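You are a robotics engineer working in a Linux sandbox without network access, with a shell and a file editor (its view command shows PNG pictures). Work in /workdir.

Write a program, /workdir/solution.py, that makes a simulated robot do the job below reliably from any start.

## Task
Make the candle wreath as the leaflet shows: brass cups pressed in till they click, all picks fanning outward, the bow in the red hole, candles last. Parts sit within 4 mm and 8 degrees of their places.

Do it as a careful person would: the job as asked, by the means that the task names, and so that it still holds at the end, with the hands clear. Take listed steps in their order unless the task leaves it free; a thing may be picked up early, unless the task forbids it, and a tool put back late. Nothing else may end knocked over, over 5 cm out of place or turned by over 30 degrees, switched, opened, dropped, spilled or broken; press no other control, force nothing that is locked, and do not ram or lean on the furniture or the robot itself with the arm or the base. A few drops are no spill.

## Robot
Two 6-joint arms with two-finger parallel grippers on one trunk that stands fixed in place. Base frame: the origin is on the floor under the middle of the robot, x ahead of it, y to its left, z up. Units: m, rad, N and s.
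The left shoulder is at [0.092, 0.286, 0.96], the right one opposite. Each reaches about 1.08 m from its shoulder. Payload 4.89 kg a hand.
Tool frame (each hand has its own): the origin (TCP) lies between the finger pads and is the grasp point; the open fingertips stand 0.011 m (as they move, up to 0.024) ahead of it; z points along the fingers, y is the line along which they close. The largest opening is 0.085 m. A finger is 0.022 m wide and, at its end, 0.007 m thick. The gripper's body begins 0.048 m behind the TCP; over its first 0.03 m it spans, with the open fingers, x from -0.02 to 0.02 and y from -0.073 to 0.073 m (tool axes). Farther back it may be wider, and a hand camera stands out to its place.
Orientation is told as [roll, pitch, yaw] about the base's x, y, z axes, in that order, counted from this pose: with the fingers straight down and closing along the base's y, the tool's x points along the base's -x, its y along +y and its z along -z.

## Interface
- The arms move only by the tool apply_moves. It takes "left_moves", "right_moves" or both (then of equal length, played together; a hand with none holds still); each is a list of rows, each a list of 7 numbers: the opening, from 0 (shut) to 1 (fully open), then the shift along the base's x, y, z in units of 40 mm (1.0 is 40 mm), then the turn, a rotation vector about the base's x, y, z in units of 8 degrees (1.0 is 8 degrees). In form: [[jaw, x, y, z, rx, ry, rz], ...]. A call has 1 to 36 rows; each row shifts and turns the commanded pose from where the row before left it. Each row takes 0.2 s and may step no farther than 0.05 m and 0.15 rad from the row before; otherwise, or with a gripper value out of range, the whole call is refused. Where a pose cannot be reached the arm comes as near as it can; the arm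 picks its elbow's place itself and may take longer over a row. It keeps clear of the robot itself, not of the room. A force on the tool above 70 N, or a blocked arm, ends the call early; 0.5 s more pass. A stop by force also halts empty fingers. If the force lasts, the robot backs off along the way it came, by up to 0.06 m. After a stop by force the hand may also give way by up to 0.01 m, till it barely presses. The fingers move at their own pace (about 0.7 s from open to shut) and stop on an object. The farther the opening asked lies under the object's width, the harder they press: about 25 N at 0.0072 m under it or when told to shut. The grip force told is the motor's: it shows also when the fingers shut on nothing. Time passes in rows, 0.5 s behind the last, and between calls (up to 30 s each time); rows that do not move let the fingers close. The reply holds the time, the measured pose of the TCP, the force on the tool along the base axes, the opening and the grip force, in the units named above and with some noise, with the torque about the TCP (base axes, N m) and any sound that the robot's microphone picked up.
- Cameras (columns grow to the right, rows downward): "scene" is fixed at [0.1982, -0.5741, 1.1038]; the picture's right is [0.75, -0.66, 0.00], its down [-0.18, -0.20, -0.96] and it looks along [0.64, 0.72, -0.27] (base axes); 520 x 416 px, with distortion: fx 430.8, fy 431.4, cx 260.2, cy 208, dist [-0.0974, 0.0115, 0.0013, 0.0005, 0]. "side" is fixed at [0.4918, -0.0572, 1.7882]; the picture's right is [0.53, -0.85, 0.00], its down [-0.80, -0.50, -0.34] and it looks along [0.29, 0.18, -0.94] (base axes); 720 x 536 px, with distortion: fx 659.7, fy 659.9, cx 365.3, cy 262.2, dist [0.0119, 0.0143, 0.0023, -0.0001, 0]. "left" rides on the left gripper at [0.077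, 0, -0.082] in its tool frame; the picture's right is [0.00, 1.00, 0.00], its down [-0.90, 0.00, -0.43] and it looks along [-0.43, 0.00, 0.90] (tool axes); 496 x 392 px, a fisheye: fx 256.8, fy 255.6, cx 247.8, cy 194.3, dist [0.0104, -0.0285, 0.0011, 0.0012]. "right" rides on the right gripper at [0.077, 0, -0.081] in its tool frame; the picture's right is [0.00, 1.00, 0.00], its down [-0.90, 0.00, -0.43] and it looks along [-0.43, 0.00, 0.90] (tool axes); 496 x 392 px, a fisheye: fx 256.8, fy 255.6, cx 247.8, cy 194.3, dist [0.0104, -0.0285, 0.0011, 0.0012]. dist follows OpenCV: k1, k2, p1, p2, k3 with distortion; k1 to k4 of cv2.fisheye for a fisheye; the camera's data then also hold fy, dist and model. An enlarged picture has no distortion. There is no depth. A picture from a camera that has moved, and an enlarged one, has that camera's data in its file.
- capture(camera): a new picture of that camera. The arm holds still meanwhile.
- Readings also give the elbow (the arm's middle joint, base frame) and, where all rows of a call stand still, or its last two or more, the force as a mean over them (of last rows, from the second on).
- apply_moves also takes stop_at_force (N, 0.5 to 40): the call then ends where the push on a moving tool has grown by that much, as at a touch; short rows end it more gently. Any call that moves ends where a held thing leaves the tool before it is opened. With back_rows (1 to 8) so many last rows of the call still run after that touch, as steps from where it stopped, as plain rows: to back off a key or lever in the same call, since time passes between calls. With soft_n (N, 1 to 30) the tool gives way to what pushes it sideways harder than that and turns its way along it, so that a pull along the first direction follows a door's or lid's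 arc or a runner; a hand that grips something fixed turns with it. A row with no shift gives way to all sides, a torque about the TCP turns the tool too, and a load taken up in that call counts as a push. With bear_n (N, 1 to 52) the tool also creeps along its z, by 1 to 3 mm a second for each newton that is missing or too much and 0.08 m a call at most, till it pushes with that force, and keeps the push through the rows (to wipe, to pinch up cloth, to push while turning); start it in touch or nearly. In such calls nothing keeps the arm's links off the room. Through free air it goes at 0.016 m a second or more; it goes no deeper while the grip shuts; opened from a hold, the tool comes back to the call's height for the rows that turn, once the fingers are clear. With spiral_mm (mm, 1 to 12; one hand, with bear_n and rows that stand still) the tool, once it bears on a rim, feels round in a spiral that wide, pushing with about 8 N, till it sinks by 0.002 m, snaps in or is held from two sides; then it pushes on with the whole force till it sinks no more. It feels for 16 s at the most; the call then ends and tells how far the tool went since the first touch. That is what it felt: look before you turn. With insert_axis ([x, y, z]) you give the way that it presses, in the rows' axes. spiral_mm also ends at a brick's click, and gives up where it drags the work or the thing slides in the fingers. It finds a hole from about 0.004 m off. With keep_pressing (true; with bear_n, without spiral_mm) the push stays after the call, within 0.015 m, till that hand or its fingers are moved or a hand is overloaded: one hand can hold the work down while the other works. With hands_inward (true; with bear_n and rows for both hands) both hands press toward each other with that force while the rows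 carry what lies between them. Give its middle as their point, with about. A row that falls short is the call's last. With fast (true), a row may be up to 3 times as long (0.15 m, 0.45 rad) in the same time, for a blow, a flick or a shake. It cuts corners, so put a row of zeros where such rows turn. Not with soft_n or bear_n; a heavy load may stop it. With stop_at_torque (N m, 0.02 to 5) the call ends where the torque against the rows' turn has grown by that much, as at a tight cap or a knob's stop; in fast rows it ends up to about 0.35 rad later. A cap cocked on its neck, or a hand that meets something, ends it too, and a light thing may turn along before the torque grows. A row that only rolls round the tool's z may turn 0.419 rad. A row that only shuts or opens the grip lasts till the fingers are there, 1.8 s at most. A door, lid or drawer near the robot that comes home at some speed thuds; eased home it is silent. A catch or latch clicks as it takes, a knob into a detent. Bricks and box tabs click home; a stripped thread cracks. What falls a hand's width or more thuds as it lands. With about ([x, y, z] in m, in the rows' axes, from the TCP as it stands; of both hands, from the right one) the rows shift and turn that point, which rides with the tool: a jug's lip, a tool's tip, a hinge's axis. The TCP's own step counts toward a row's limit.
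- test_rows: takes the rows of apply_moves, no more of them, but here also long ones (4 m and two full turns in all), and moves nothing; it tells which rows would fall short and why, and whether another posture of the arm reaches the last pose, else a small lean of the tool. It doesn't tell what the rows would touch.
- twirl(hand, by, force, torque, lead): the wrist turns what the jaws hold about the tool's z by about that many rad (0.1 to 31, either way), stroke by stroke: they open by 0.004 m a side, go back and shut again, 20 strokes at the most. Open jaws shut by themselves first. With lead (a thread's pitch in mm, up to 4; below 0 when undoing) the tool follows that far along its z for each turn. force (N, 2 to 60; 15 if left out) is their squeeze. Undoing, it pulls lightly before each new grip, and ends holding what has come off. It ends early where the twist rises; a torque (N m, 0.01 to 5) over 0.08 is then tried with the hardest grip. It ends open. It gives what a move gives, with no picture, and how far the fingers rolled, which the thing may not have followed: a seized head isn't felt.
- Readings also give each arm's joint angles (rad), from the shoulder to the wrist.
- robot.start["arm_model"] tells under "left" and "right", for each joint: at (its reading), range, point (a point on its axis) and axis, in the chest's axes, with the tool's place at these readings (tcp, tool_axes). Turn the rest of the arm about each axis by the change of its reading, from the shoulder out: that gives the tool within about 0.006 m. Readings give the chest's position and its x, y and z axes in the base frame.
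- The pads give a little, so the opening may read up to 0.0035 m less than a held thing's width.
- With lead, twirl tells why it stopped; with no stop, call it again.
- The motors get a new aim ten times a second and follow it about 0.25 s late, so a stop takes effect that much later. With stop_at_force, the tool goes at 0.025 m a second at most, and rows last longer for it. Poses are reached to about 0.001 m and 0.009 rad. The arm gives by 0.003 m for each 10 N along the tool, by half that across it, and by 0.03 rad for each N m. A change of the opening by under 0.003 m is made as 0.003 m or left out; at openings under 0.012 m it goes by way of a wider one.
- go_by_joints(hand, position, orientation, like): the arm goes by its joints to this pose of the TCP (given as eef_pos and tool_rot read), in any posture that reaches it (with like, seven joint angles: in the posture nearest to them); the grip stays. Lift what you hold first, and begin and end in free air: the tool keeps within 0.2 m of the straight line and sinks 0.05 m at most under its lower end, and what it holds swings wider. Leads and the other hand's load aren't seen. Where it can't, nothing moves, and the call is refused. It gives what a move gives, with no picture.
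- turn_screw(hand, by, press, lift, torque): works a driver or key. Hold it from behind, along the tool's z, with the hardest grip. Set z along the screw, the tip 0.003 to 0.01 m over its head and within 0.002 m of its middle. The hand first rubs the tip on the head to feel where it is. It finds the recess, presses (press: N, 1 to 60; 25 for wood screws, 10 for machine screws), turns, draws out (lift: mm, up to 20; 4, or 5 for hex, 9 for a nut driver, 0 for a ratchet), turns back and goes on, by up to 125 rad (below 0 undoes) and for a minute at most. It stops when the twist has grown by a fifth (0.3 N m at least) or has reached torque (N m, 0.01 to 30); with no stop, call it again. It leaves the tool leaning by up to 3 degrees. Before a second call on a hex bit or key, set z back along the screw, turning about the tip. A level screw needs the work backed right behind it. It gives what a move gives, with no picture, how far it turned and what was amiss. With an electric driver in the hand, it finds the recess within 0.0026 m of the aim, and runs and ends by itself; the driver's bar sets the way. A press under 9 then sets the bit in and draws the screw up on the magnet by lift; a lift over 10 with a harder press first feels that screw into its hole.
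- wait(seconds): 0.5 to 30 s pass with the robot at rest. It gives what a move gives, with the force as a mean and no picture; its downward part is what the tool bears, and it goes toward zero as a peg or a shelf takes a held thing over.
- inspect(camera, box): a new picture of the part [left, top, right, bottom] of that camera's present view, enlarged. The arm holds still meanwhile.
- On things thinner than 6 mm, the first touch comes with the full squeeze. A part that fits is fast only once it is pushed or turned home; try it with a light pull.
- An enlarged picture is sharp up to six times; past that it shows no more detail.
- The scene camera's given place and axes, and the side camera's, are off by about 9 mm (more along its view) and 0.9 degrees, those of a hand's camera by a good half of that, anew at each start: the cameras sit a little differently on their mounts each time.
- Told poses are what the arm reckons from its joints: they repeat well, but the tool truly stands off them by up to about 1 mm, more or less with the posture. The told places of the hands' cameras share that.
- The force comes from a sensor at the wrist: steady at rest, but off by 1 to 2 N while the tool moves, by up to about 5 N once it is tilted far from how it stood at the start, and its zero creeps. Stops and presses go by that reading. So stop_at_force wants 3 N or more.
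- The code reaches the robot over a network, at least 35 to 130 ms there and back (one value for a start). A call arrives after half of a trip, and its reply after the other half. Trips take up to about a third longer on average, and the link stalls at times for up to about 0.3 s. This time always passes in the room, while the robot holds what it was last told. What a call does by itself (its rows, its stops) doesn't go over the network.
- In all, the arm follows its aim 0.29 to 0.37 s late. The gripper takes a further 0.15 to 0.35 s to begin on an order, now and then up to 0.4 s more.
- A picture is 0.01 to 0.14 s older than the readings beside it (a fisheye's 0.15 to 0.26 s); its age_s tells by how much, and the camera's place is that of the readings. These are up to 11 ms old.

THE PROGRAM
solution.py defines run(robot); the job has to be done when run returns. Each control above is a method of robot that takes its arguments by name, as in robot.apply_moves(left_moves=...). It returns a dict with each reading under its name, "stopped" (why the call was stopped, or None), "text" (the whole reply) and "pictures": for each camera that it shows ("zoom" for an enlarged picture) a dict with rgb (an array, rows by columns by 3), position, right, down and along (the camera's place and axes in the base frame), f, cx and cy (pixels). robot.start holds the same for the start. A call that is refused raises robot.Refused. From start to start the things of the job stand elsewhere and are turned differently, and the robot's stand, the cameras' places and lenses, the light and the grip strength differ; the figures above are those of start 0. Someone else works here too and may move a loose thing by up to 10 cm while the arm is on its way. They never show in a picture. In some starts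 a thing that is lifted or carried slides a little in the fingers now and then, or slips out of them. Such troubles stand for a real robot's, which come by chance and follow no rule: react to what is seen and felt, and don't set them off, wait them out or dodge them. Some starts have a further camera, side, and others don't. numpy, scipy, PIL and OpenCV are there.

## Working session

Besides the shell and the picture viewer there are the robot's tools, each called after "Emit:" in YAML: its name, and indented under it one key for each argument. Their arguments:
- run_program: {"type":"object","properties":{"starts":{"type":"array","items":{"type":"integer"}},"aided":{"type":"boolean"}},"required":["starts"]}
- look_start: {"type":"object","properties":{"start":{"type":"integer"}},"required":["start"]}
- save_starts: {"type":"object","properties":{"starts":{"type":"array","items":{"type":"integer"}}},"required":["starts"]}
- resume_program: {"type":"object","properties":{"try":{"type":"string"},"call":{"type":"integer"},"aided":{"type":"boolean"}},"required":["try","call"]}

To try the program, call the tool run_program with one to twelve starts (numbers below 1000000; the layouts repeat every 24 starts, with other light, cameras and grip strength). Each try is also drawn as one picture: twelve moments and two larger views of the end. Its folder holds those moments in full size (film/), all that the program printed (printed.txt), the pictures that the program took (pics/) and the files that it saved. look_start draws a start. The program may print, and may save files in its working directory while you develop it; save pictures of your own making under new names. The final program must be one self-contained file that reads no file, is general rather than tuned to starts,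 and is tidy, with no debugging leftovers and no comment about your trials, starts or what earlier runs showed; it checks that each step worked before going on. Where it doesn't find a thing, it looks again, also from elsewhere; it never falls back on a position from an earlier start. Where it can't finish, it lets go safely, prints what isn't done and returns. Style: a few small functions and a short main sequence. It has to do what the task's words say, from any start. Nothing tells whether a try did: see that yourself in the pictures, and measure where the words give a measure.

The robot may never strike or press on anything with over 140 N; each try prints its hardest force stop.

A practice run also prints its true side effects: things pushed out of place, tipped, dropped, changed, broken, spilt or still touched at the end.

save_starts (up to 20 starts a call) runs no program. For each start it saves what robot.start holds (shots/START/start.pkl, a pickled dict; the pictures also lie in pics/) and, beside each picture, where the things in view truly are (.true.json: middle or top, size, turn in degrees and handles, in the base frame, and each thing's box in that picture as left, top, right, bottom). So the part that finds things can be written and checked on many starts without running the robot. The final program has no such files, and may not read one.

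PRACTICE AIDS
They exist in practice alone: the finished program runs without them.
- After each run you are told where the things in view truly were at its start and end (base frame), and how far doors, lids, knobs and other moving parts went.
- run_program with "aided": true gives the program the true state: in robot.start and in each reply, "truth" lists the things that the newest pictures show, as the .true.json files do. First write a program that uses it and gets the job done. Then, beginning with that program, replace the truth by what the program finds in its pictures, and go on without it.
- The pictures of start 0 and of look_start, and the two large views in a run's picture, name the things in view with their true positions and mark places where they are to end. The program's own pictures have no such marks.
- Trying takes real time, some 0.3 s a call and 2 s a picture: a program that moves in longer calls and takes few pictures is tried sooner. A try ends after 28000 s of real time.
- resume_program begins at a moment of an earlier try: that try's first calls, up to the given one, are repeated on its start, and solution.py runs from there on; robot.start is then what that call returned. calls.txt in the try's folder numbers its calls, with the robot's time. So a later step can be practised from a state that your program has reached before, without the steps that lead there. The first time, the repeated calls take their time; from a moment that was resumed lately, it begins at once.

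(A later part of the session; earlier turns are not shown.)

View /workdir/v/a.png

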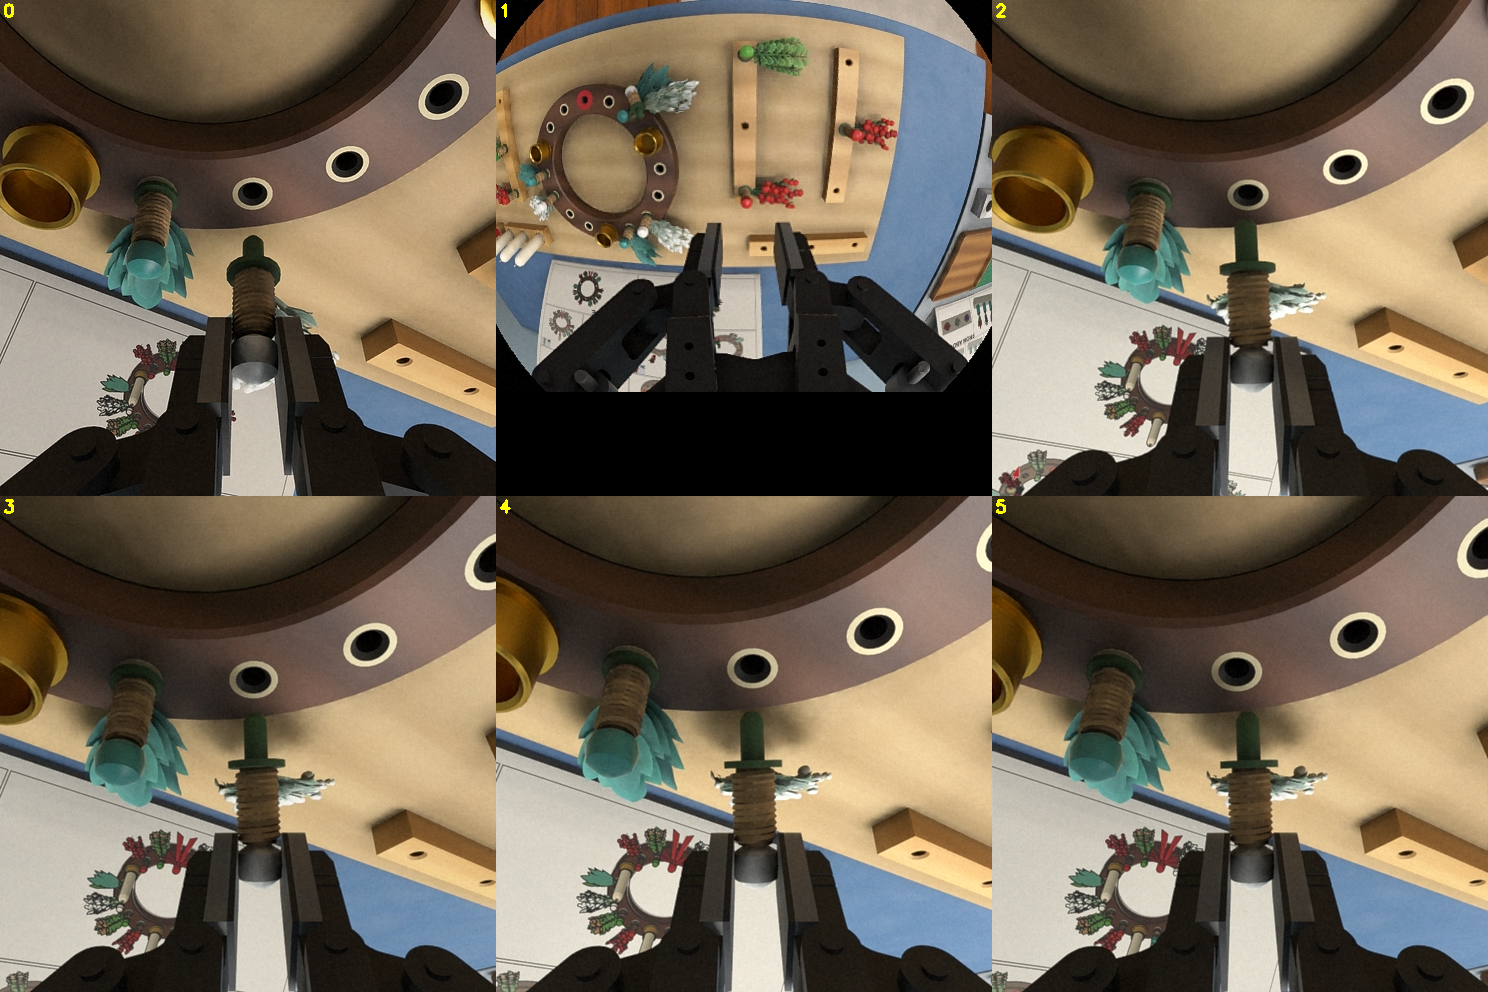

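```bash
cd /workdir && ls && cat mk.sh && cat src/a_head.py src/b_vision.py
```

```text
base.py
cal3.npy
col.py
det.py
dv.py
e1.py
e2.py
e3.py
edge.py
final.py
lib.py
mk.sh
mont.py
pics
proto.py
proto2.py
ring.py
runs
sh.py
shots
solution.py
src
start0
t1.py
t10.py
t11.py
t12.py
t13.py
t14.py
t15.py
t16.py
t17.py
t18.py
t19.py
t2.py
t20.py
t21.py
t22.py
t23.py
t24.py
t25.py
t26.py
t27.py
t28.py
t29.py
t3.py
t30.py
t4.py
t5.py
t6.py
t7.py
t8.py
t9.py
v
vis0.py
#!/bin/sh
cd /workdir; cat src/a_head.py src/b_vision.py src/c_arm.py src/d_plan.py src/e_act.py > final.py
if [ "$1" = final ]; then cp final.py solution.py; else cat final.py src/z_dev.py > solution.py; fi
python3 -c "import solution" && wc -l final.py
"""Builds the candle wreath from what the two hand cameras see.

Lengths are in metres unless marked mm, angles in degrees. A part's place is the middle
of its foot, and its yaw is the way its spray (foliage or ribbon tails) points.
"""
import itertools
from dataclasses import dataclass, replace

import cv2
import numpy as np
from scipy.optimize import least_squares
from scipy.spatial.transform import Rotation

# The leaflet's steps and their holes, counted counter-clockwise from the red hole.
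LEAFLET = [("cup", (8, 3, 13)), ("willow", (4, 9, 14)), ("bud", (5, 10, 15)),
           ("fern", (6, 11, 1)), ("berry", (7, 12, 2)), ("bow", (0,)), ("candle", (8, 3, 13))]
RING_RADIUS = 0.095
RING_HEIGHT = 0.024
CUP_FLOOR = 0.005
LEAFLET_BEHIND = 0.18       # from the ring's middle to the leaflet's stand
TRAVEL = 0.145              # height of the empty hand over the ring
FULL_OPEN = 0.085
UP = np.array([0.0, 0.0, 1.0])


class Trouble(Exception):
    """A step cannot be finished."""


# ---------------------------------------------------------------- geometry

def wrap(angle):
    return (angle + 180) % 360 - 180


def unit(v):
    return v / np.linalg.norm(v, axis=-1, keepdims=True)


def turn(yaw, tilt=0.0, roll=0.0):
    """Rotation matrix; a positive tilt swings a downward pointer towards the yaw."""
    return Rotation.from_euler("ZYX", [yaw, -tilt, roll], degrees=True).as_matrix()


def tool_axes(*angles):
    return turn(*angles) * [-1, 1, -1]


def circle(count):
    angle = np.arange(count) * 2 * np.pi / count
    return np.stack([np.cos(angle), np.sin(angle), 0 * angle], axis=1)


def grid(*axes):
    return np.stack(np.meshgrid(*axes), axis=-1).reshape(-1, len(axes))


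def square(reach, count):
    return grid(*[np.linspace(-reach, reach, count)] * 2, [0])


def peak(places, scores):
    """The place of the best score, smoothed over its near equals, and that score."""
    weight = np.exp((scores - scores.max()) / 0.015)
    return weight @ places / weight.sum(), scores.max()


def holes(ring):
    """The 16 holes of a ring given as x, y, z of its top's middle and the red hole's bearing."""
    return ring[:3] + RING_RADIUS * circle(16) @ turn(ring[3]).T


# ---------------------------------------------------------------- the parts' shapes (mm)

# An outline's points are given across the view, away from the camera and up the part's axis.
ARC = np.linspace(0.25, np.pi - 0.25, 10)


def rim(radius, height):
    """The half of a rim that faces the camera; with a negative radius the other half."""
    return [[(radius * np.cos(angle), -radius * np.sin(angle), height) for angle in ARC]]


def line(start, end):
    return [np.linspace(start, end, len(ARC))]


def sides(radius, low, high):
    return line((radius, 0, low), (radius, 0, high)) + line((-radius, 0, low), (-radius, 0, high))


def mirrored(*points):
    return [(x, side * y, *rest) for x, y, *rest in points for side in (1, -1)]


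def discs(radius, *heights):
    return np.vstack([radius * circle(6) + height * UP for height in heights])


@dataclass
class Shape:
    colour: str
    width: float            # between the fingers
    grip: float             # fingertips over the foot
    seat: float             # foot in the rack, from the ring's top
    peg: float              # depth of the insertion
    core: np.ndarray        # points of its colour round the axis
    outline: list           # edges round the axis
    ends: list              # edges that show in the hand, all with their colour on the same side
    end_colours: tuple
    pivot: float            # height about which it can swing in the fingers
    bulk: list              # upright cylinders that enclose it: x, y, radius, height
    spray: list = None      # points of its colour off the axis
    gaps: list = None       # points beside the spray
    leaves: tuple = None    # the spray's height, and the degrees its middle lies off the yaw


PICK = Shape(
    "", width=14, grip=18, seat=-6, peg=14, core=discs(4, 31),
    outline=rim(8.2, 0) + rim(6, 4.5) + sides(6.2, 5, 22) + rim(6, 27.3) + rim(5.8, 34)
    + rim(-6.2, 34.3),
    ends=rim(2.3, -12.8) + rim(8.2, 0.3) + [rim(6, 3)[0][::-1]],
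    end_colours=("collar", "green", "teal"), pivot=31,
    bulk=[(0, 0, 7, 37), (16, 0, 7, 13), (28, 0, 13, 18), (42, 0, 18, 21),
          *mirrored((55, 8, 15, 21))],
    spray=mirrored((22, 3, 6), (32, 8, 6), (42, 3, 6), (42, 10, 6), (52, 3, 6), (52, 14, 6),
                   (60, 3, 6)),
    gaps=mirrored((-14, 4, 31), (-9, 11, 31), (0, 14, 31), (18, 22, 6), (35, 27, 6), (55, 31, 6),
                  (82, 10, 6)))
SHAPES = {
    "willow": replace(PICK, colour="teal", leaves=(10.5, -1.4)),
    "bud": replace(PICK, colour="white", leaves=(7.5, 0.3)),
    "fern": replace(PICK, colour="green", leaves=(7.5, -0.5)),
    "berry": replace(PICK, colour="red", leaves=(11, 0.9)),
    "bow": Shape(
        "red", width=17, grip=19, seat=-6, peg=14, core=discs(4, 20, 40),
        outline=rim(8.3, 0) + sides(7, 5, 20) + sides(8.5, 29, 42) + rim(-7.8, 44.6),
        ends=rim(-7.8, 44.6) + line((23.5, -68, 6), (8, -60.5, 7))
        + line((-8, -60.5, 7), (-23.5, -68, 6)),
        end_colours=("red",), pivot=33,
        bulk=[(0, 0, 8.5, 45), (16, 0, 6, 40),
              *mirrored((22, 14, 6, 48), (32, 26, 8, 54), (40, 12, 10, 15), (60, 20, 10, 8))],
        spray=mirrored((30, 8, 14), (42, 12, 9), (52, 15, 6), (60, 18, 4), (18, 14, 38)),
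        gaps=mirrored((-18, 5, 38), (-16, 12, 20), (52, 1, 6), (62, 3, 4), (60, 31, 4),
                      (78, 20, 4)),
        leaves=(6, 0)),
    "cup": Shape(
        "brass", width=28, grip=5, seat=-6, peg=14, core=discs(10, 20),
        outline=rim(16.2, 2) + sides(14, 5, 20) + rim(-14, 21.5) + rim(-10.8, 20.6)
        + rim(12.2, 21.6),
        ends=rim(16.2, 2) + rim(-14, 21.5), end_colours=("brass",), pivot=14,
        bulk=[(0, 0, 16.5, 3), (0, 0, 14, 22)]),
    "candle": Shape(
        "white", width=21, grip=50, seat=-23, peg=17, core=discs(6, 70, 85),
        outline=rim(13, 17) + sides(10.5, 22, 50) + sides(10.5, 52, 80) + rim(-8.6, 91.5),
        ends=rim(10.5, 0), end_colours=("white", "wood"), pivot=62,
        bulk=[(0, 0, 10.5, 98)]),
}


def mm(values):
    return np.asarray(values, float) / 1000


@dataclass(eq=False)
class Part:
    kind: str
    at: np.ndarray
    yaw: float = 0.0
    in_ring: bool = False
    score: float = 0.0

    @property
    def shape(self):
        return SHAPES[self.kind]

    @property
    def lean(self):
        """The spray's weight tips a pick in its hole, and the ring's holes have more play."""
        return 0.0 if self.shape.spray is None else 7.5 if self.in_ring else 2.5

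    @property
    def axes(self):
        return turn(self.yaw, -self.lean)


# ---------------------------------------------------------------- pictures

# Colours as logarithms of red/green, blue/green and green, each taken against the board's wood.
SHADES = {
    "red": [(0.7, 0.18, -1.0), (1.0, 0.25, -1.4)],
    "teal": [(-0.52, 0.22, -0.3), (-0.8, 0.23, -0.2)],
    "green": [(-0.33, -0.22, -0.3), (-0.6, -0.48, -0.1)],
    "white": [(-0.15, 0.24, 0.1), (-0.07, 0.13, -0.2), (-0.2, 0.18, -0.4)],
    "brass": [(0.14, -0.55, 0.0), (0.17, -0.9, -0.5)],
    "collar": [(-0.32, -0.03, -1.2)],
    "wood": [(0.0, 0.0, 0.0), (0.07, -0.13, -0.4), (0.04, -0.08, -1.0)],
    "ring": [(0.13, 0.12, -0.8)],
    "table": [(-0.42, 0.55, -0.3), (-0.45, 0.6, -1.0)],
    "floor": [(0.5, -0.45, -0.8)],
    "hand": [(-0.12, 0.2, -1.5)],
}


def camera_axes(pic):
    return np.stack([pic["right"], pic["down"], pic["along"]], axis=1)


def remount(pic, error):
    """The picture with its camera shifted and turned by a mounting error."""
    axes = camera_axes(pic)
    right, down, along = (axes @ Rotation.from_rotvec(error[3:]).as_matrix()).T
    return dict(pic, position=pic["position"] + axes @ error[:3], right=right, down=down,
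                along=along)


def project(pic, points):
    local = (np.asarray(points) - pic["position"]) @ camera_axes(pic)
    scale = 1 / local[..., 2]
    if pic.get("model") == "fisheye":
        off_axis = np.hypot(local[..., 0], local[..., 1]) + 1e-12
        angle = np.arctan2(off_axis, local[..., 2])
        scale = angle * np.polyval([*pic["dist"][::-1], 1], angle ** 2) / off_axis
    focal = [pic["f"], pic.get("fy", pic["f"])]
    return local[..., :2] * scale[..., None] * focal + [pic["cx"], pic["cy"]]


def fisheye_rays(pic, pixels):
    flat = (pixels - [pic["cx"], pic["cy"]]) / [pic["f"], pic["fy"]]
    angle = bent = np.linalg.norm(flat, axis=1) + 1e-9
    for _ in range(8):
        angle = bent / np.polyval([*pic["dist"][::-1], 1], angle ** 2)
    return np.c_[flat * (np.sin(angle) / bent)[:, None], np.cos(angle)] @ camera_axes(pic).T


def sample(pic, layer, points):
    """A layer of the picture at rows of points in the room; zero outside the picture."""
    pixels = project(pic, points).astype(np.float32)
    rows = pixels.reshape(len(pixels), -1, 2)
    values = [cv2.remap(layer, rows[i:i + 30000], None, cv2.INTER_LINEAR)
              for i in range(0, len(rows), 30000)]
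    return np.concatenate(values).reshape(pixels.shape[:-1] + layer.shape[2:])


def colour_layers(rgb, wood):
    """For each shade, how likely each pixel is to have it."""
    log = np.log((cv2.GaussianBlur(rgb.astype(np.float32), (0, 0), 0.7) + 6) / (wood + 6))
    red, green, blue = log.astype(np.float32).transpose(2, 0, 1)
    off = np.array([np.min([(red - green - r) ** 2 + (blue - green - b) ** 2
                            + 0.04 * (green - g) ** 2 for r, b, g in shades], axis=0)
                    for shades in SHADES.values()])
    likely = np.exp((off.min(axis=0) - off) / 0.012)
    return dict(zip(SHADES, likely / likely.sum(axis=0)))


def edge_layer(rgb, blur):
    """Edge strength (0 to 1) and direction, with the angle doubled so that the sign drops out."""
    smooth = cv2.GaussianBlur(np.log(rgb.astype(np.float32) + 15), (0, 0), blur)
    down, across = np.gradient(smooth, axis=(0, 1))
    edge = ((across + 1j * down) ** 2).sum(axis=2)
    edge /= abs(edge) + (0.06 / blur) ** 2
    return np.dstack([edge.real, edge.imag]).astype(np.float32)


# ---------------------------------------------------------------- the ring

def dark_spots(pic):
    """Where the rays through small dark spots meet a level one metre under the camera."""
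    grey = np.log(pic["rgb"].max(axis=2).astype(np.float32) + 20)
    dip = np.max([cv2.GaussianBlur(grey, (0, 0), 1.8 * size) - cv2.GaussianBlur(grey, (0, 0), size)
                  for size in (1.2, 1.8, 2.7, 4)], axis=0)
    rows, columns = np.nonzero((dip == cv2.dilate(dip, np.ones((7, 7)))) & (dip > 0.12))
    rays = fisheye_rays(pic, np.c_[columns, rows][np.argsort(-dip[rows, columns])[:150]])
    rays = rays[rays[:, 2] < -0.3]
    return (rays[:, 0] + 1j * rays[:, 1]) / -rays[:, 2]


def spot_ring(pic):
    """A first guess at the ring from the best circle of 16 dark spots, or None."""
    spots, steps = dark_spots(pic), np.exp(2j * np.pi * np.arange(16) / 16)
    best, fit = 9, None
    for spot in spots:
        spokes = (spots - spot) / (steps[3] - 1)
        spokes = spokes[(abs(spokes) > RING_RADIUS / 0.7) & (abs(spokes) < RING_RADIUS / 0.12)]
        for spoke in spokes:
            misses = abs((spot + spoke * (steps - 1))[:, None] - spots) / abs(spoke)
            score = np.exp(-(misses.min(axis=1) / 0.08) ** 2).sum()
            if score > best:
                hit = misses.min(axis=1) < 0.1
                best, fit = score, np.polyfit(steps[hit], spots[misses.argmin(axis=1)[hit]], 1)
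    if fit is None:
        return None
    spoke, middle = fit
    middle = pic["position"] + RING_RADIUS / abs(spoke) * np.array([middle.real, middle.imag, -1])
    return np.r_[middle, np.degrees(np.angle(spoke))]


def red_hole(pics, ring):
    """The number of the red hole: the one that has the three yellow ones where the cups go."""
    marks = holes(ring)[:, None] + 0.0095 * circle(16)
    red, green, _ = sum(np.median(sample(pic, pic["rgb"], marks), axis=1) for pic in pics).T
    return np.argmax(red - 2 * green + sum(np.roll(green, -hole) for hole in LEAFLET[0][1]) / 3)


def hole_middle(pic, guess, reach):
    """The middle of a hole's round rim near the guess, or None."""
    grey = cv2.GaussianBlur(pic["rgb"].max(axis=2).astype(np.float32), (0, 0), 0.7)
    rim, radii = circle(32), np.arange(0.004, 0.007, 0.0001)
    places = (guess + square(reach, 41))[:, None]
    contrast = sample(pic, grey, places + 0.0067 * rim) - sample(pic, grey, places + 0.0043 * rim)
    middle = places[contrast.mean(axis=1).argmax(), 0]
    for _ in range(2):
        spokes = sample(pic, grey, middle + radii[:, None] * rim[:, None])
        rise = np.gradient(spokes, axis=1).clip(0) ** 4 + 1e-9
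        edge = rise @ radii / rise.sum(axis=1)
        fit = np.linalg.lstsq(rim + UP, edge, rcond=None)[0]
        middle = middle + fit * [1, 1, 0]
    is_round = np.std(edge - (rim + UP) @ fit) < 0.0003 and abs(fit[2] - 0.0055) < 0.0006
    return middle if is_round else None


def fit_ring(pics, ring):
    """The ring and the camera's mounting error that suit the holes in all pictures, or None."""
    def misfit(state, seen):
        offs = [project(remount(pic, state[4:]), holes(state)[numbers]) - pixels
                for pic, numbers, pixels in seen]
        return np.r_[np.concatenate(offs).ravel(), state[4:7] / 0.003, state[7:] / 0.008]

    state = np.r_[ring, np.zeros(6)]
    for reach in (0.017, 0.003):
        seen = []
        for pic in pics:
            view = remount(pic, state[4:])
            middles = [hole_middle(view, hole, reach) for hole in holes(state)]
            numbers = [i for i, middle in enumerate(middles) if middle is not None]
            if len(numbers) > 3:
                seen.append((pic, numbers, project(view, [middles[i] for i in numbers])))
        if len(seen) < 3:
            return None
        state = least_squares(misfit, state, args=(seen,), loss="soft_l1", f_scale=0.5,
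                              x_scale="jac").x
    return (state[:4], state[4:]) if np.median(abs(misfit(state, seen))) < 1 else None


# ---------------------------------------------------------------- the parts

def colour_share(pics, colour, points):
    """For each row of points, the share of those in sight that have the colour."""
    have = sum(sample(pic, pic[colour], points) for pic in pics).mean(axis=-1)
    in_sight = sum(sample(pic, pic["clear"], points) for pic in pics).mean(axis=-1)
    return have / (in_sight + 0.1 * len(pics) ** 0.5)


def trace(pic, outline, feet, axis):
    """An outline's points for each place of the foot, and its direction in the picture there."""
    axis = np.broadcast_to(axis, feet.shape)
    across = unit(np.cross(axis, feet + 0.02 * axis - pic["position"]))
    frames = np.stack([across, np.cross(across, axis), axis], axis=1)
    points = feet[:, None, None] + mm(outline) @ frames[:, None]
    along = np.gradient(project(pic, points) @ [1, 1j], axis=-1)
    return points, along / abs(along)


def outline_score(pic, shape, feet, axis):
    """How well the picture's edges run along the shape's outline, for each place of its foot."""
    points, along = trace(pic, shape.outline, feet, axis)
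    return -(sample(pic, pic["edges"], points) @ [1, 1j] / along ** 2).real.mean(axis=(1, 2))


def ends_score(pic, shape, feet, axes):
    """How well the part's colour stops at its ends, for each place of its foot and its axis."""
    layer = cv2.GaussianBlur(sum(pic[colour] for colour in shape.end_colours), (0, 0), 2.5)
    slope = 6 * np.dstack(np.gradient(layer))
    points, along = trace(pic, shape.ends, feet, axes)
    return -(sample(pic, slope, points) @ [1j, 1] / along).imag.mean(axis=(1, 2))


def candidates(pics, kind, feet):
    """The likeliest places for a kind of part, by its colour, its outline and its spray."""
    shape = SHAPES[kind]
    scores = colour_share(pics, shape.colour, feet[:, None] + mm(shape.core))
    feet, scores = feet[scores > 0.45], scores[scores > 0.45]
    if not len(feet):
        return []
    in_sight = [sample(pic, pic["clear"], feet[:, None] + mm(shape.core)).mean(axis=1)
                for pic in pics]
    scores = scores * sum(weight * outline_score(pic, shape, feet, UP)
                          for pic, weight in zip(pics, in_sight)) / (sum(in_sight) + 0.3)
    yaws = np.zeros(len(feet))
    if shape.spray:
        def share(points, yaw):
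            return colour_share(pics, shape.colour, feet[:, None] + mm(points) @ turn(yaw).T)
        fans = np.array([share(shape.spray, yaw) - share(shape.gaps, yaw)
                         for yaw in range(0, 360, 5)])
        yaws, scores = 5.0 * fans.argmax(axis=0), scores * fans.max(axis=0).clip(0)
    return [Part(kind, feet[i], yaws[i], score=scores[i]) for i in np.flatnonzero(scores > 0.1)]


def find_parts(pics, ring, wanted):
    """The best matches outside the ring for the wanted kinds, no two of them in one place."""
    cells = grid(np.arange(-0.2, LEAFLET_BEHIND, 0.003), np.arange(-0.46, 0.46, 0.003), [0])
    cells = ring[:3] + cells[np.linalg.norm(cells, axis=1) > 0.14] @ turn(ring[3] + 180).T
    matches = [part for kind in set(wanted)
               for part in candidates(pics, kind, cells + UP * mm(SHAPES[kind].seat))]
    found = []
    for part in sorted(matches, key=lambda part: -part.score):
        if (sum(other.kind == part.kind for other in found) < wanted.count(part.kind)
                and all(np.linalg.norm((part.at - other.at)[:2]) > 0.04 for other in found)):
            found.append(part)
    return found


def spray_yaw(pic, part):
    """The yaw that centres the part's spray, or None if no spray shows."""
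    (height, skew), yaw = part.shape.leaves, part.yaw
    points = mm(grid(np.linspace(30, 70, 20), np.linspace(-28, 28, 57), [height]))
    for _ in range(4):
        places = part.at + points @ turn(yaw, -part.lean).T
        x, y, _ = points[sample(pic, pic[part.shape.colour], places[None])[0] > 0.5].T
        if len(x) < 0.15 * len(points):
            return None
        yaw += np.degrees(x @ y / (x @ x))
    return yaw - skew


def locate(pic, part):
    """The part with its foot where a close-up shows it, at the same height, or None."""
    at, axis = part.at, part.axes[:, 2]
    for reach in (0.01, 0.0012):
        feet = at + square(reach, 27)
        at, score = peak(feet, outline_score(pic, part.shape, feet, axis))
    colour = sample(pic, pic[part.shape.colour], (at + mm(part.shape.core) @ part.axes.T)[None])
    return replace(part, at=at, score=score) if score > 0.5 and colour.mean() > 0.3 else None


def shift_in_hand(pic, shape, foot, axis, pad_axis):
    """The foot and axis of a held part, which may have sunk and swung between the pads."""
    swings = np.linspace(-12, 60, 73) if shape.spray else [0]
    trials = grid(np.linspace(-20, 4, 49), swings, [-0.7, 0, 0.7])
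    axes = Rotation.from_rotvec(trials[:, 1:2] * pad_axis, degrees=True).apply(axis)
    feet = foot + mm((axis - axes) * shape.pivot + trials[:, :1] * UP + trials[:, 2:] * pad_axis)
    scores = ends_score(pic, shape, feet, axes) - 0.01 * abs(trials[:, :2] / [2, 8]).sum(axis=1)
    (new_foot, score), (new_axis, _) = peak(feet, scores), peak(axes, scores)
    moved = np.linalg.norm(new_foot - foot - mm(shape.peg) * (new_axis - axis))
    return (new_foot, unit(new_axis)) if score > 0.25 and moved > 0.003 else (foot, axis)
```

```bash
cd /workdir && cat src/c_arm.py src/d_plan.py
```

```text
# ---------------------------------------------------------------- an arm and its camera

class Arm:
    """Poses are x, y, z of the TCP and the yaw, tilt and roll of the tool."""

    def __init__(self, robot, name):
        self.robot, self.name, self.side = robot, name, 1 if name == "left" else -1
        self.shoulder = np.add(robot.start["arm_model"][name]["point"][0],
                               robot.start["chest position"])
        self.clicks = 0
        self.read(robot.start)
        self.aim, self.goal = self.pose.copy(), self.pose.copy()
        self.start_place, self.start_axes = self.place, self.axes
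        self.opening, self.parked = FULL_OPEN, False
        self.ring, self.wood, self.mount = None, None, np.zeros(6)

    def read(self, reply):
        roll, pitch, yaw = np.degrees(reply[self.name + "_tool_rot"])
        self.place = np.array(reply[self.name + "_eef_pos"])
        self.axes = tool_axes(yaw, -pitch, roll)
        bearing = self.stretch(self.place, self.axes)[1]
        self.pose = np.r_[self.place, bearing + wrap(yaw - bearing), -pitch, roll]
        self.width = reply[self.name + "_gripper_width"]
        self.clicks += "snap" in reply["text"]

    def stretch(self, place, axes):
        """How far the arm stretches to its wrist for a pose, and the arm's bearing."""
        wrist = place - 0.242 * axes[:, 2] - self.shoulder
        bearing = (np.arctan2(wrist[1], wrist[0])
                   + self.side * np.arcsin(0.134 / max(0.135, np.hypot(*wrist[:2]))))
        ahead = np.array([np.cos(bearing), np.sin(bearing), 0])
        wrist = wrist - 0.1 * unit(np.cross(axes[:, 2], np.cross(UP, ahead)))
        return np.hypot(wrist @ ahead, wrist[2]), np.degrees(bearing)

    def rows_to(self, pose, step):
        change = pose - self.aim
        count = int(max(np.linalg.norm(change[:3]) / step, np.linalg.norm(change[3:]) / 7)) + 1
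        turns = [turn(*angles[3:]) for angles in np.linspace(self.aim, pose, count + 1)]
        self.aim = pose.copy()
        return [[*(change[:3] / count / 0.04),
                 *Rotation.from_matrix(new @ old.T).as_rotvec(degrees=True) / 8]
                for old, new in zip(turns, turns[1:])]

    def go(self, *poses, opening=None, step=0.04, rest=1, **options):
        """Moves through poses, or places with the tool turned as it is; returns the last reply."""
        self.opening = self.opening if opening is None else opening
        self.parked, rows = False, []
        for pose in poses:
            self.goal = np.r_[pose, self.goal[len(pose):]]
            rows += self.rows_to(self.goal, step)
        rows = [[self.opening / FULL_OPEN, *map(float, row)] for row in rows + [[0] * 6] * rest]
        for first in range(0, len(rows), 36):
            options[self.name + "_moves"] = rows[first:first + 36]
            reply = self.robot.apply_moves(**options)
            self.read(reply)
            if reply["stopped"] or "out of reach" in reply["text"] or "bear_n" in options:
                self.aim = self.pose.copy()
                return reply
        if poses and rest:
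            lag = self.pose - self.aim
            self.aim += lag if np.linalg.norm(lag[:3]) > 0.002 else lag / 2
        return reply

    def travel(self, *poses, **options):
        """A move through free air."""
        stopped = self.go(*poses, **options)["stopped"]
        if stopped:
            raise Trouble(f"the {self.name} arm was stopped: {stopped}")

    def park(self):
        if not self.parked:
            self.travel([0.5, 0.48 * self.side, 1.03, 0, 0, 0])
        self.parked = True

    def face(self, point, yaw, tilt, distance):
        """Points the camera at a point, tilting more if that is needed to reach; True if done."""
        for tilt in range(tilt, 45, 4):
            axes = tool_axes(yaw, tilt)
            place = point - axes @ (distance * np.array([-0.33, 0, 0.94]) + [0.077, 0, -0.082])
            if self.stretch(place, axes)[0] < 0.8:
                self.travel([*place, yaw, tilt, 0])
                return True
        return False

    def picture(self, point=None, half=85):
        """The camera's whole view, or so many pixels round a point enlarged."""
        if point is None:
            pic = self.robot.capture(camera=self.name)["pictures"][self.name]
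        else:
            as_at_start = self.start_place + self.start_axes @ self.axes.T @ (point - self.place)
            whole = self.robot.start["pictures"][self.name]
            size = np.array(whole["rgb"].shape[1::-1]) - 1
            middle = project(whole, as_at_start).clip(0, size)
            box = np.r_[(middle - half).clip(0), (middle + half).clip(0, size)]
            pic = self.robot.inspect(camera=self.name, box=[int(edge) for edge in box])
            pic = pic["pictures"]["zoom"]
        pic = remount(pic, self.mount)
        if self.wood is not None:
            pic.update(colour_layers(pic["rgb"], self.wood))
            pic["clear"] = 1 - pic["hand"]
            pic["edges"] = edge_layer(pic["rgb"], 0.9 if point is None else 1.3)
        return pic


# ---------------------------------------------------------------- choosing a grip

def pillars(parts):
    """The upright cylinders that enclose the parts: x, y, top and radius."""
    return np.array([[*(part.at + turn(part.yaw) @ [x, y, height]), radius] for part in parts
                     for x, y, radius, height in mm(part.shape.bulk)]).reshape(-1, 4)


def hand_hull(opening):
    """Points on the fingers, the gripper's body and the camera, in the tool's frame."""
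    finger = [(0, 24), (7, 24), (13, 15), (15, 0), (17, -12), (20, -25), (31, -25)]
    points = mirrored(*[(x, 500 * opening + y, z) for x in (-11, 0, 11) for y, z in finger])
    points += [(x, y, -48) for x in (-20, 20) for y in (-70, -35, 0, 35, 70)]
    points += [(77 + 0.9 * a + 0.43 * back, y, -82 + 0.43 * a - 0.9 * back)
               for a in (-24, 0, 24) for y in (-24, 0, 24) for back in (-3, 28)]
    return mm(points)


def clearance(points, obstacles):
    beside = np.linalg.norm(points[:, None, :2] - obstacles[:, :2], axis=2) - obstacles[:, 3]
    above = points[:, None, 2] - obstacles[:, 2]
    gaps = np.where((beside > 0) & (above > 0), np.hypot(beside, above), np.maximum(beside, above))
    return gaps.min(initial=1)


def opening_for(part):
    return mm(part.shape.width + 13)


def grip_pose(part, yaw, tilt):
    """The pose that has the middle of the fingertips' pads on the part's axis."""
    axes = tool_axes(yaw, tilt)
    height = part.shape.grip + 12 * abs(axes[2, 2]) + 11 * abs(axes[2, 0])
    off_ribbons = -5 if part.kind == "bow" else 0
    pads = part.at + part.axes @ mm([off_ribbons, 0, height])
    return np.r_[pads - 0.012 * axes[:, 2], yaw, tilt, 0]


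def pose_cost(arm, part, yaw, tilt, obstacles):
    """Grows as a grip nears the arm's limits, other parts or the leaflet."""
    place, axes = grip_pose(part, yaw, tilt)[:3], tool_axes(yaw, tilt)
    stretch, bearing = arm.stretch(place + 0.08 * UP, axes)
    if stretch > 0.805 or abs(yaw - bearing) > 160:
        return np.inf
    hull = place + hand_hull(opening_for(part)) @ axes.T
    behind = ((arm.ring[:3] - hull) @ turn(arm.ring[3])[:, 0]).max()
    gap = min(clearance(hull, obstacles), LEAFLET_BEHIND + 0.02 - behind)
    return (60 * max(0, stretch - 0.76) + (max(0, 0.008 - gap) / 0.004) ** 2 + 100 * (gap < 0)
            + ((yaw - bearing) / 160) ** 2 + 12 * max(0, -arm.side * place[1]))


@dataclass
class Plan:
    cost: float
    arm: Arm
    tilt: float
    take_yaw: float
    put_yaw: float


def grip_yaws(part):
    """The tool's yaws that keep a pick's peg in sight, and the pads square to the bow's knot."""
    if part.kind == "bow":
        return [wrap(part.yaw + 180)]
    return wrap(part.yaw + np.arange(-60, 61, 10)) if part.shape.spray else range(-120, 121, 10)


def plan_move(arms, part, goal, parts):
    """The arm and the grip that suit both ends of a part's move best."""
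    others = pillars([other for other in parts if other is not part])

    def costs(arm, end, tilt):
        obstacles = np.vstack([others, pillars([end])[1:]]) if end.shape.spray else others
        return np.array([pose_cost(arm, end, yaw, tilt, obstacles) for yaw in grip_yaws(end)])

    takes, puts = np.array(grip_yaws(part)), np.array(grip_yaws(goal))
    pairing = ((takes[:, None] - puts) / 120) ** 2
    if part.shape.spray:
        pairing += np.where(np.eye(len(takes)), (np.sin(np.radians(takes - part.yaw))) ** 2, np.inf)
    plans = []
    for arm, tilt in itertools.product(arms, (0, 10, 15, 20, 25, 30, 35)):
        cost = costs(arm, part, tilt)[:, None] + costs(arm, goal, tilt) + pairing
        i, j = np.unravel_index(cost.argmin(), cost.shape)
        plans.append(Plan(cost[i, j] + ((tilt - 10) / 20) ** 2, arm, tilt, takes[i], puts[j]))
    return min(plans, key=lambda plan: plan.cost)


def goal_in(ring, kind, hole):
    """Where a part belongs. In the flat-sided holes a pick creeps away from the diagonals, so
    those next to a diagonal start turned a little towards it."""
    at = holes(ring)[hole] + UP * (CUP_FLOOR if kind == "candle" else 0)
    return Part(kind, at, ring[3] + 22.5 * hole + (0, 4, 0, -4)[hole % 4], in_ring=True)


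def choose(arms, parts, kind, free_holes):
    """The part for the first hole that leaves good grips for the other holes too."""
    spare = [part for part in parts if part.kind == kind and not part.in_ring]
    costs = {(part, hole): plan_move(arms, part, goal_in(arms[0].ring, kind, hole), parts).cost
             for part in spare for hole in free_holes}
    return min(itertools.permutations(spare),
               key=lambda order: sum(min(costs[pair], 1000) for pair in zip(order, free_holes)))[0]
```

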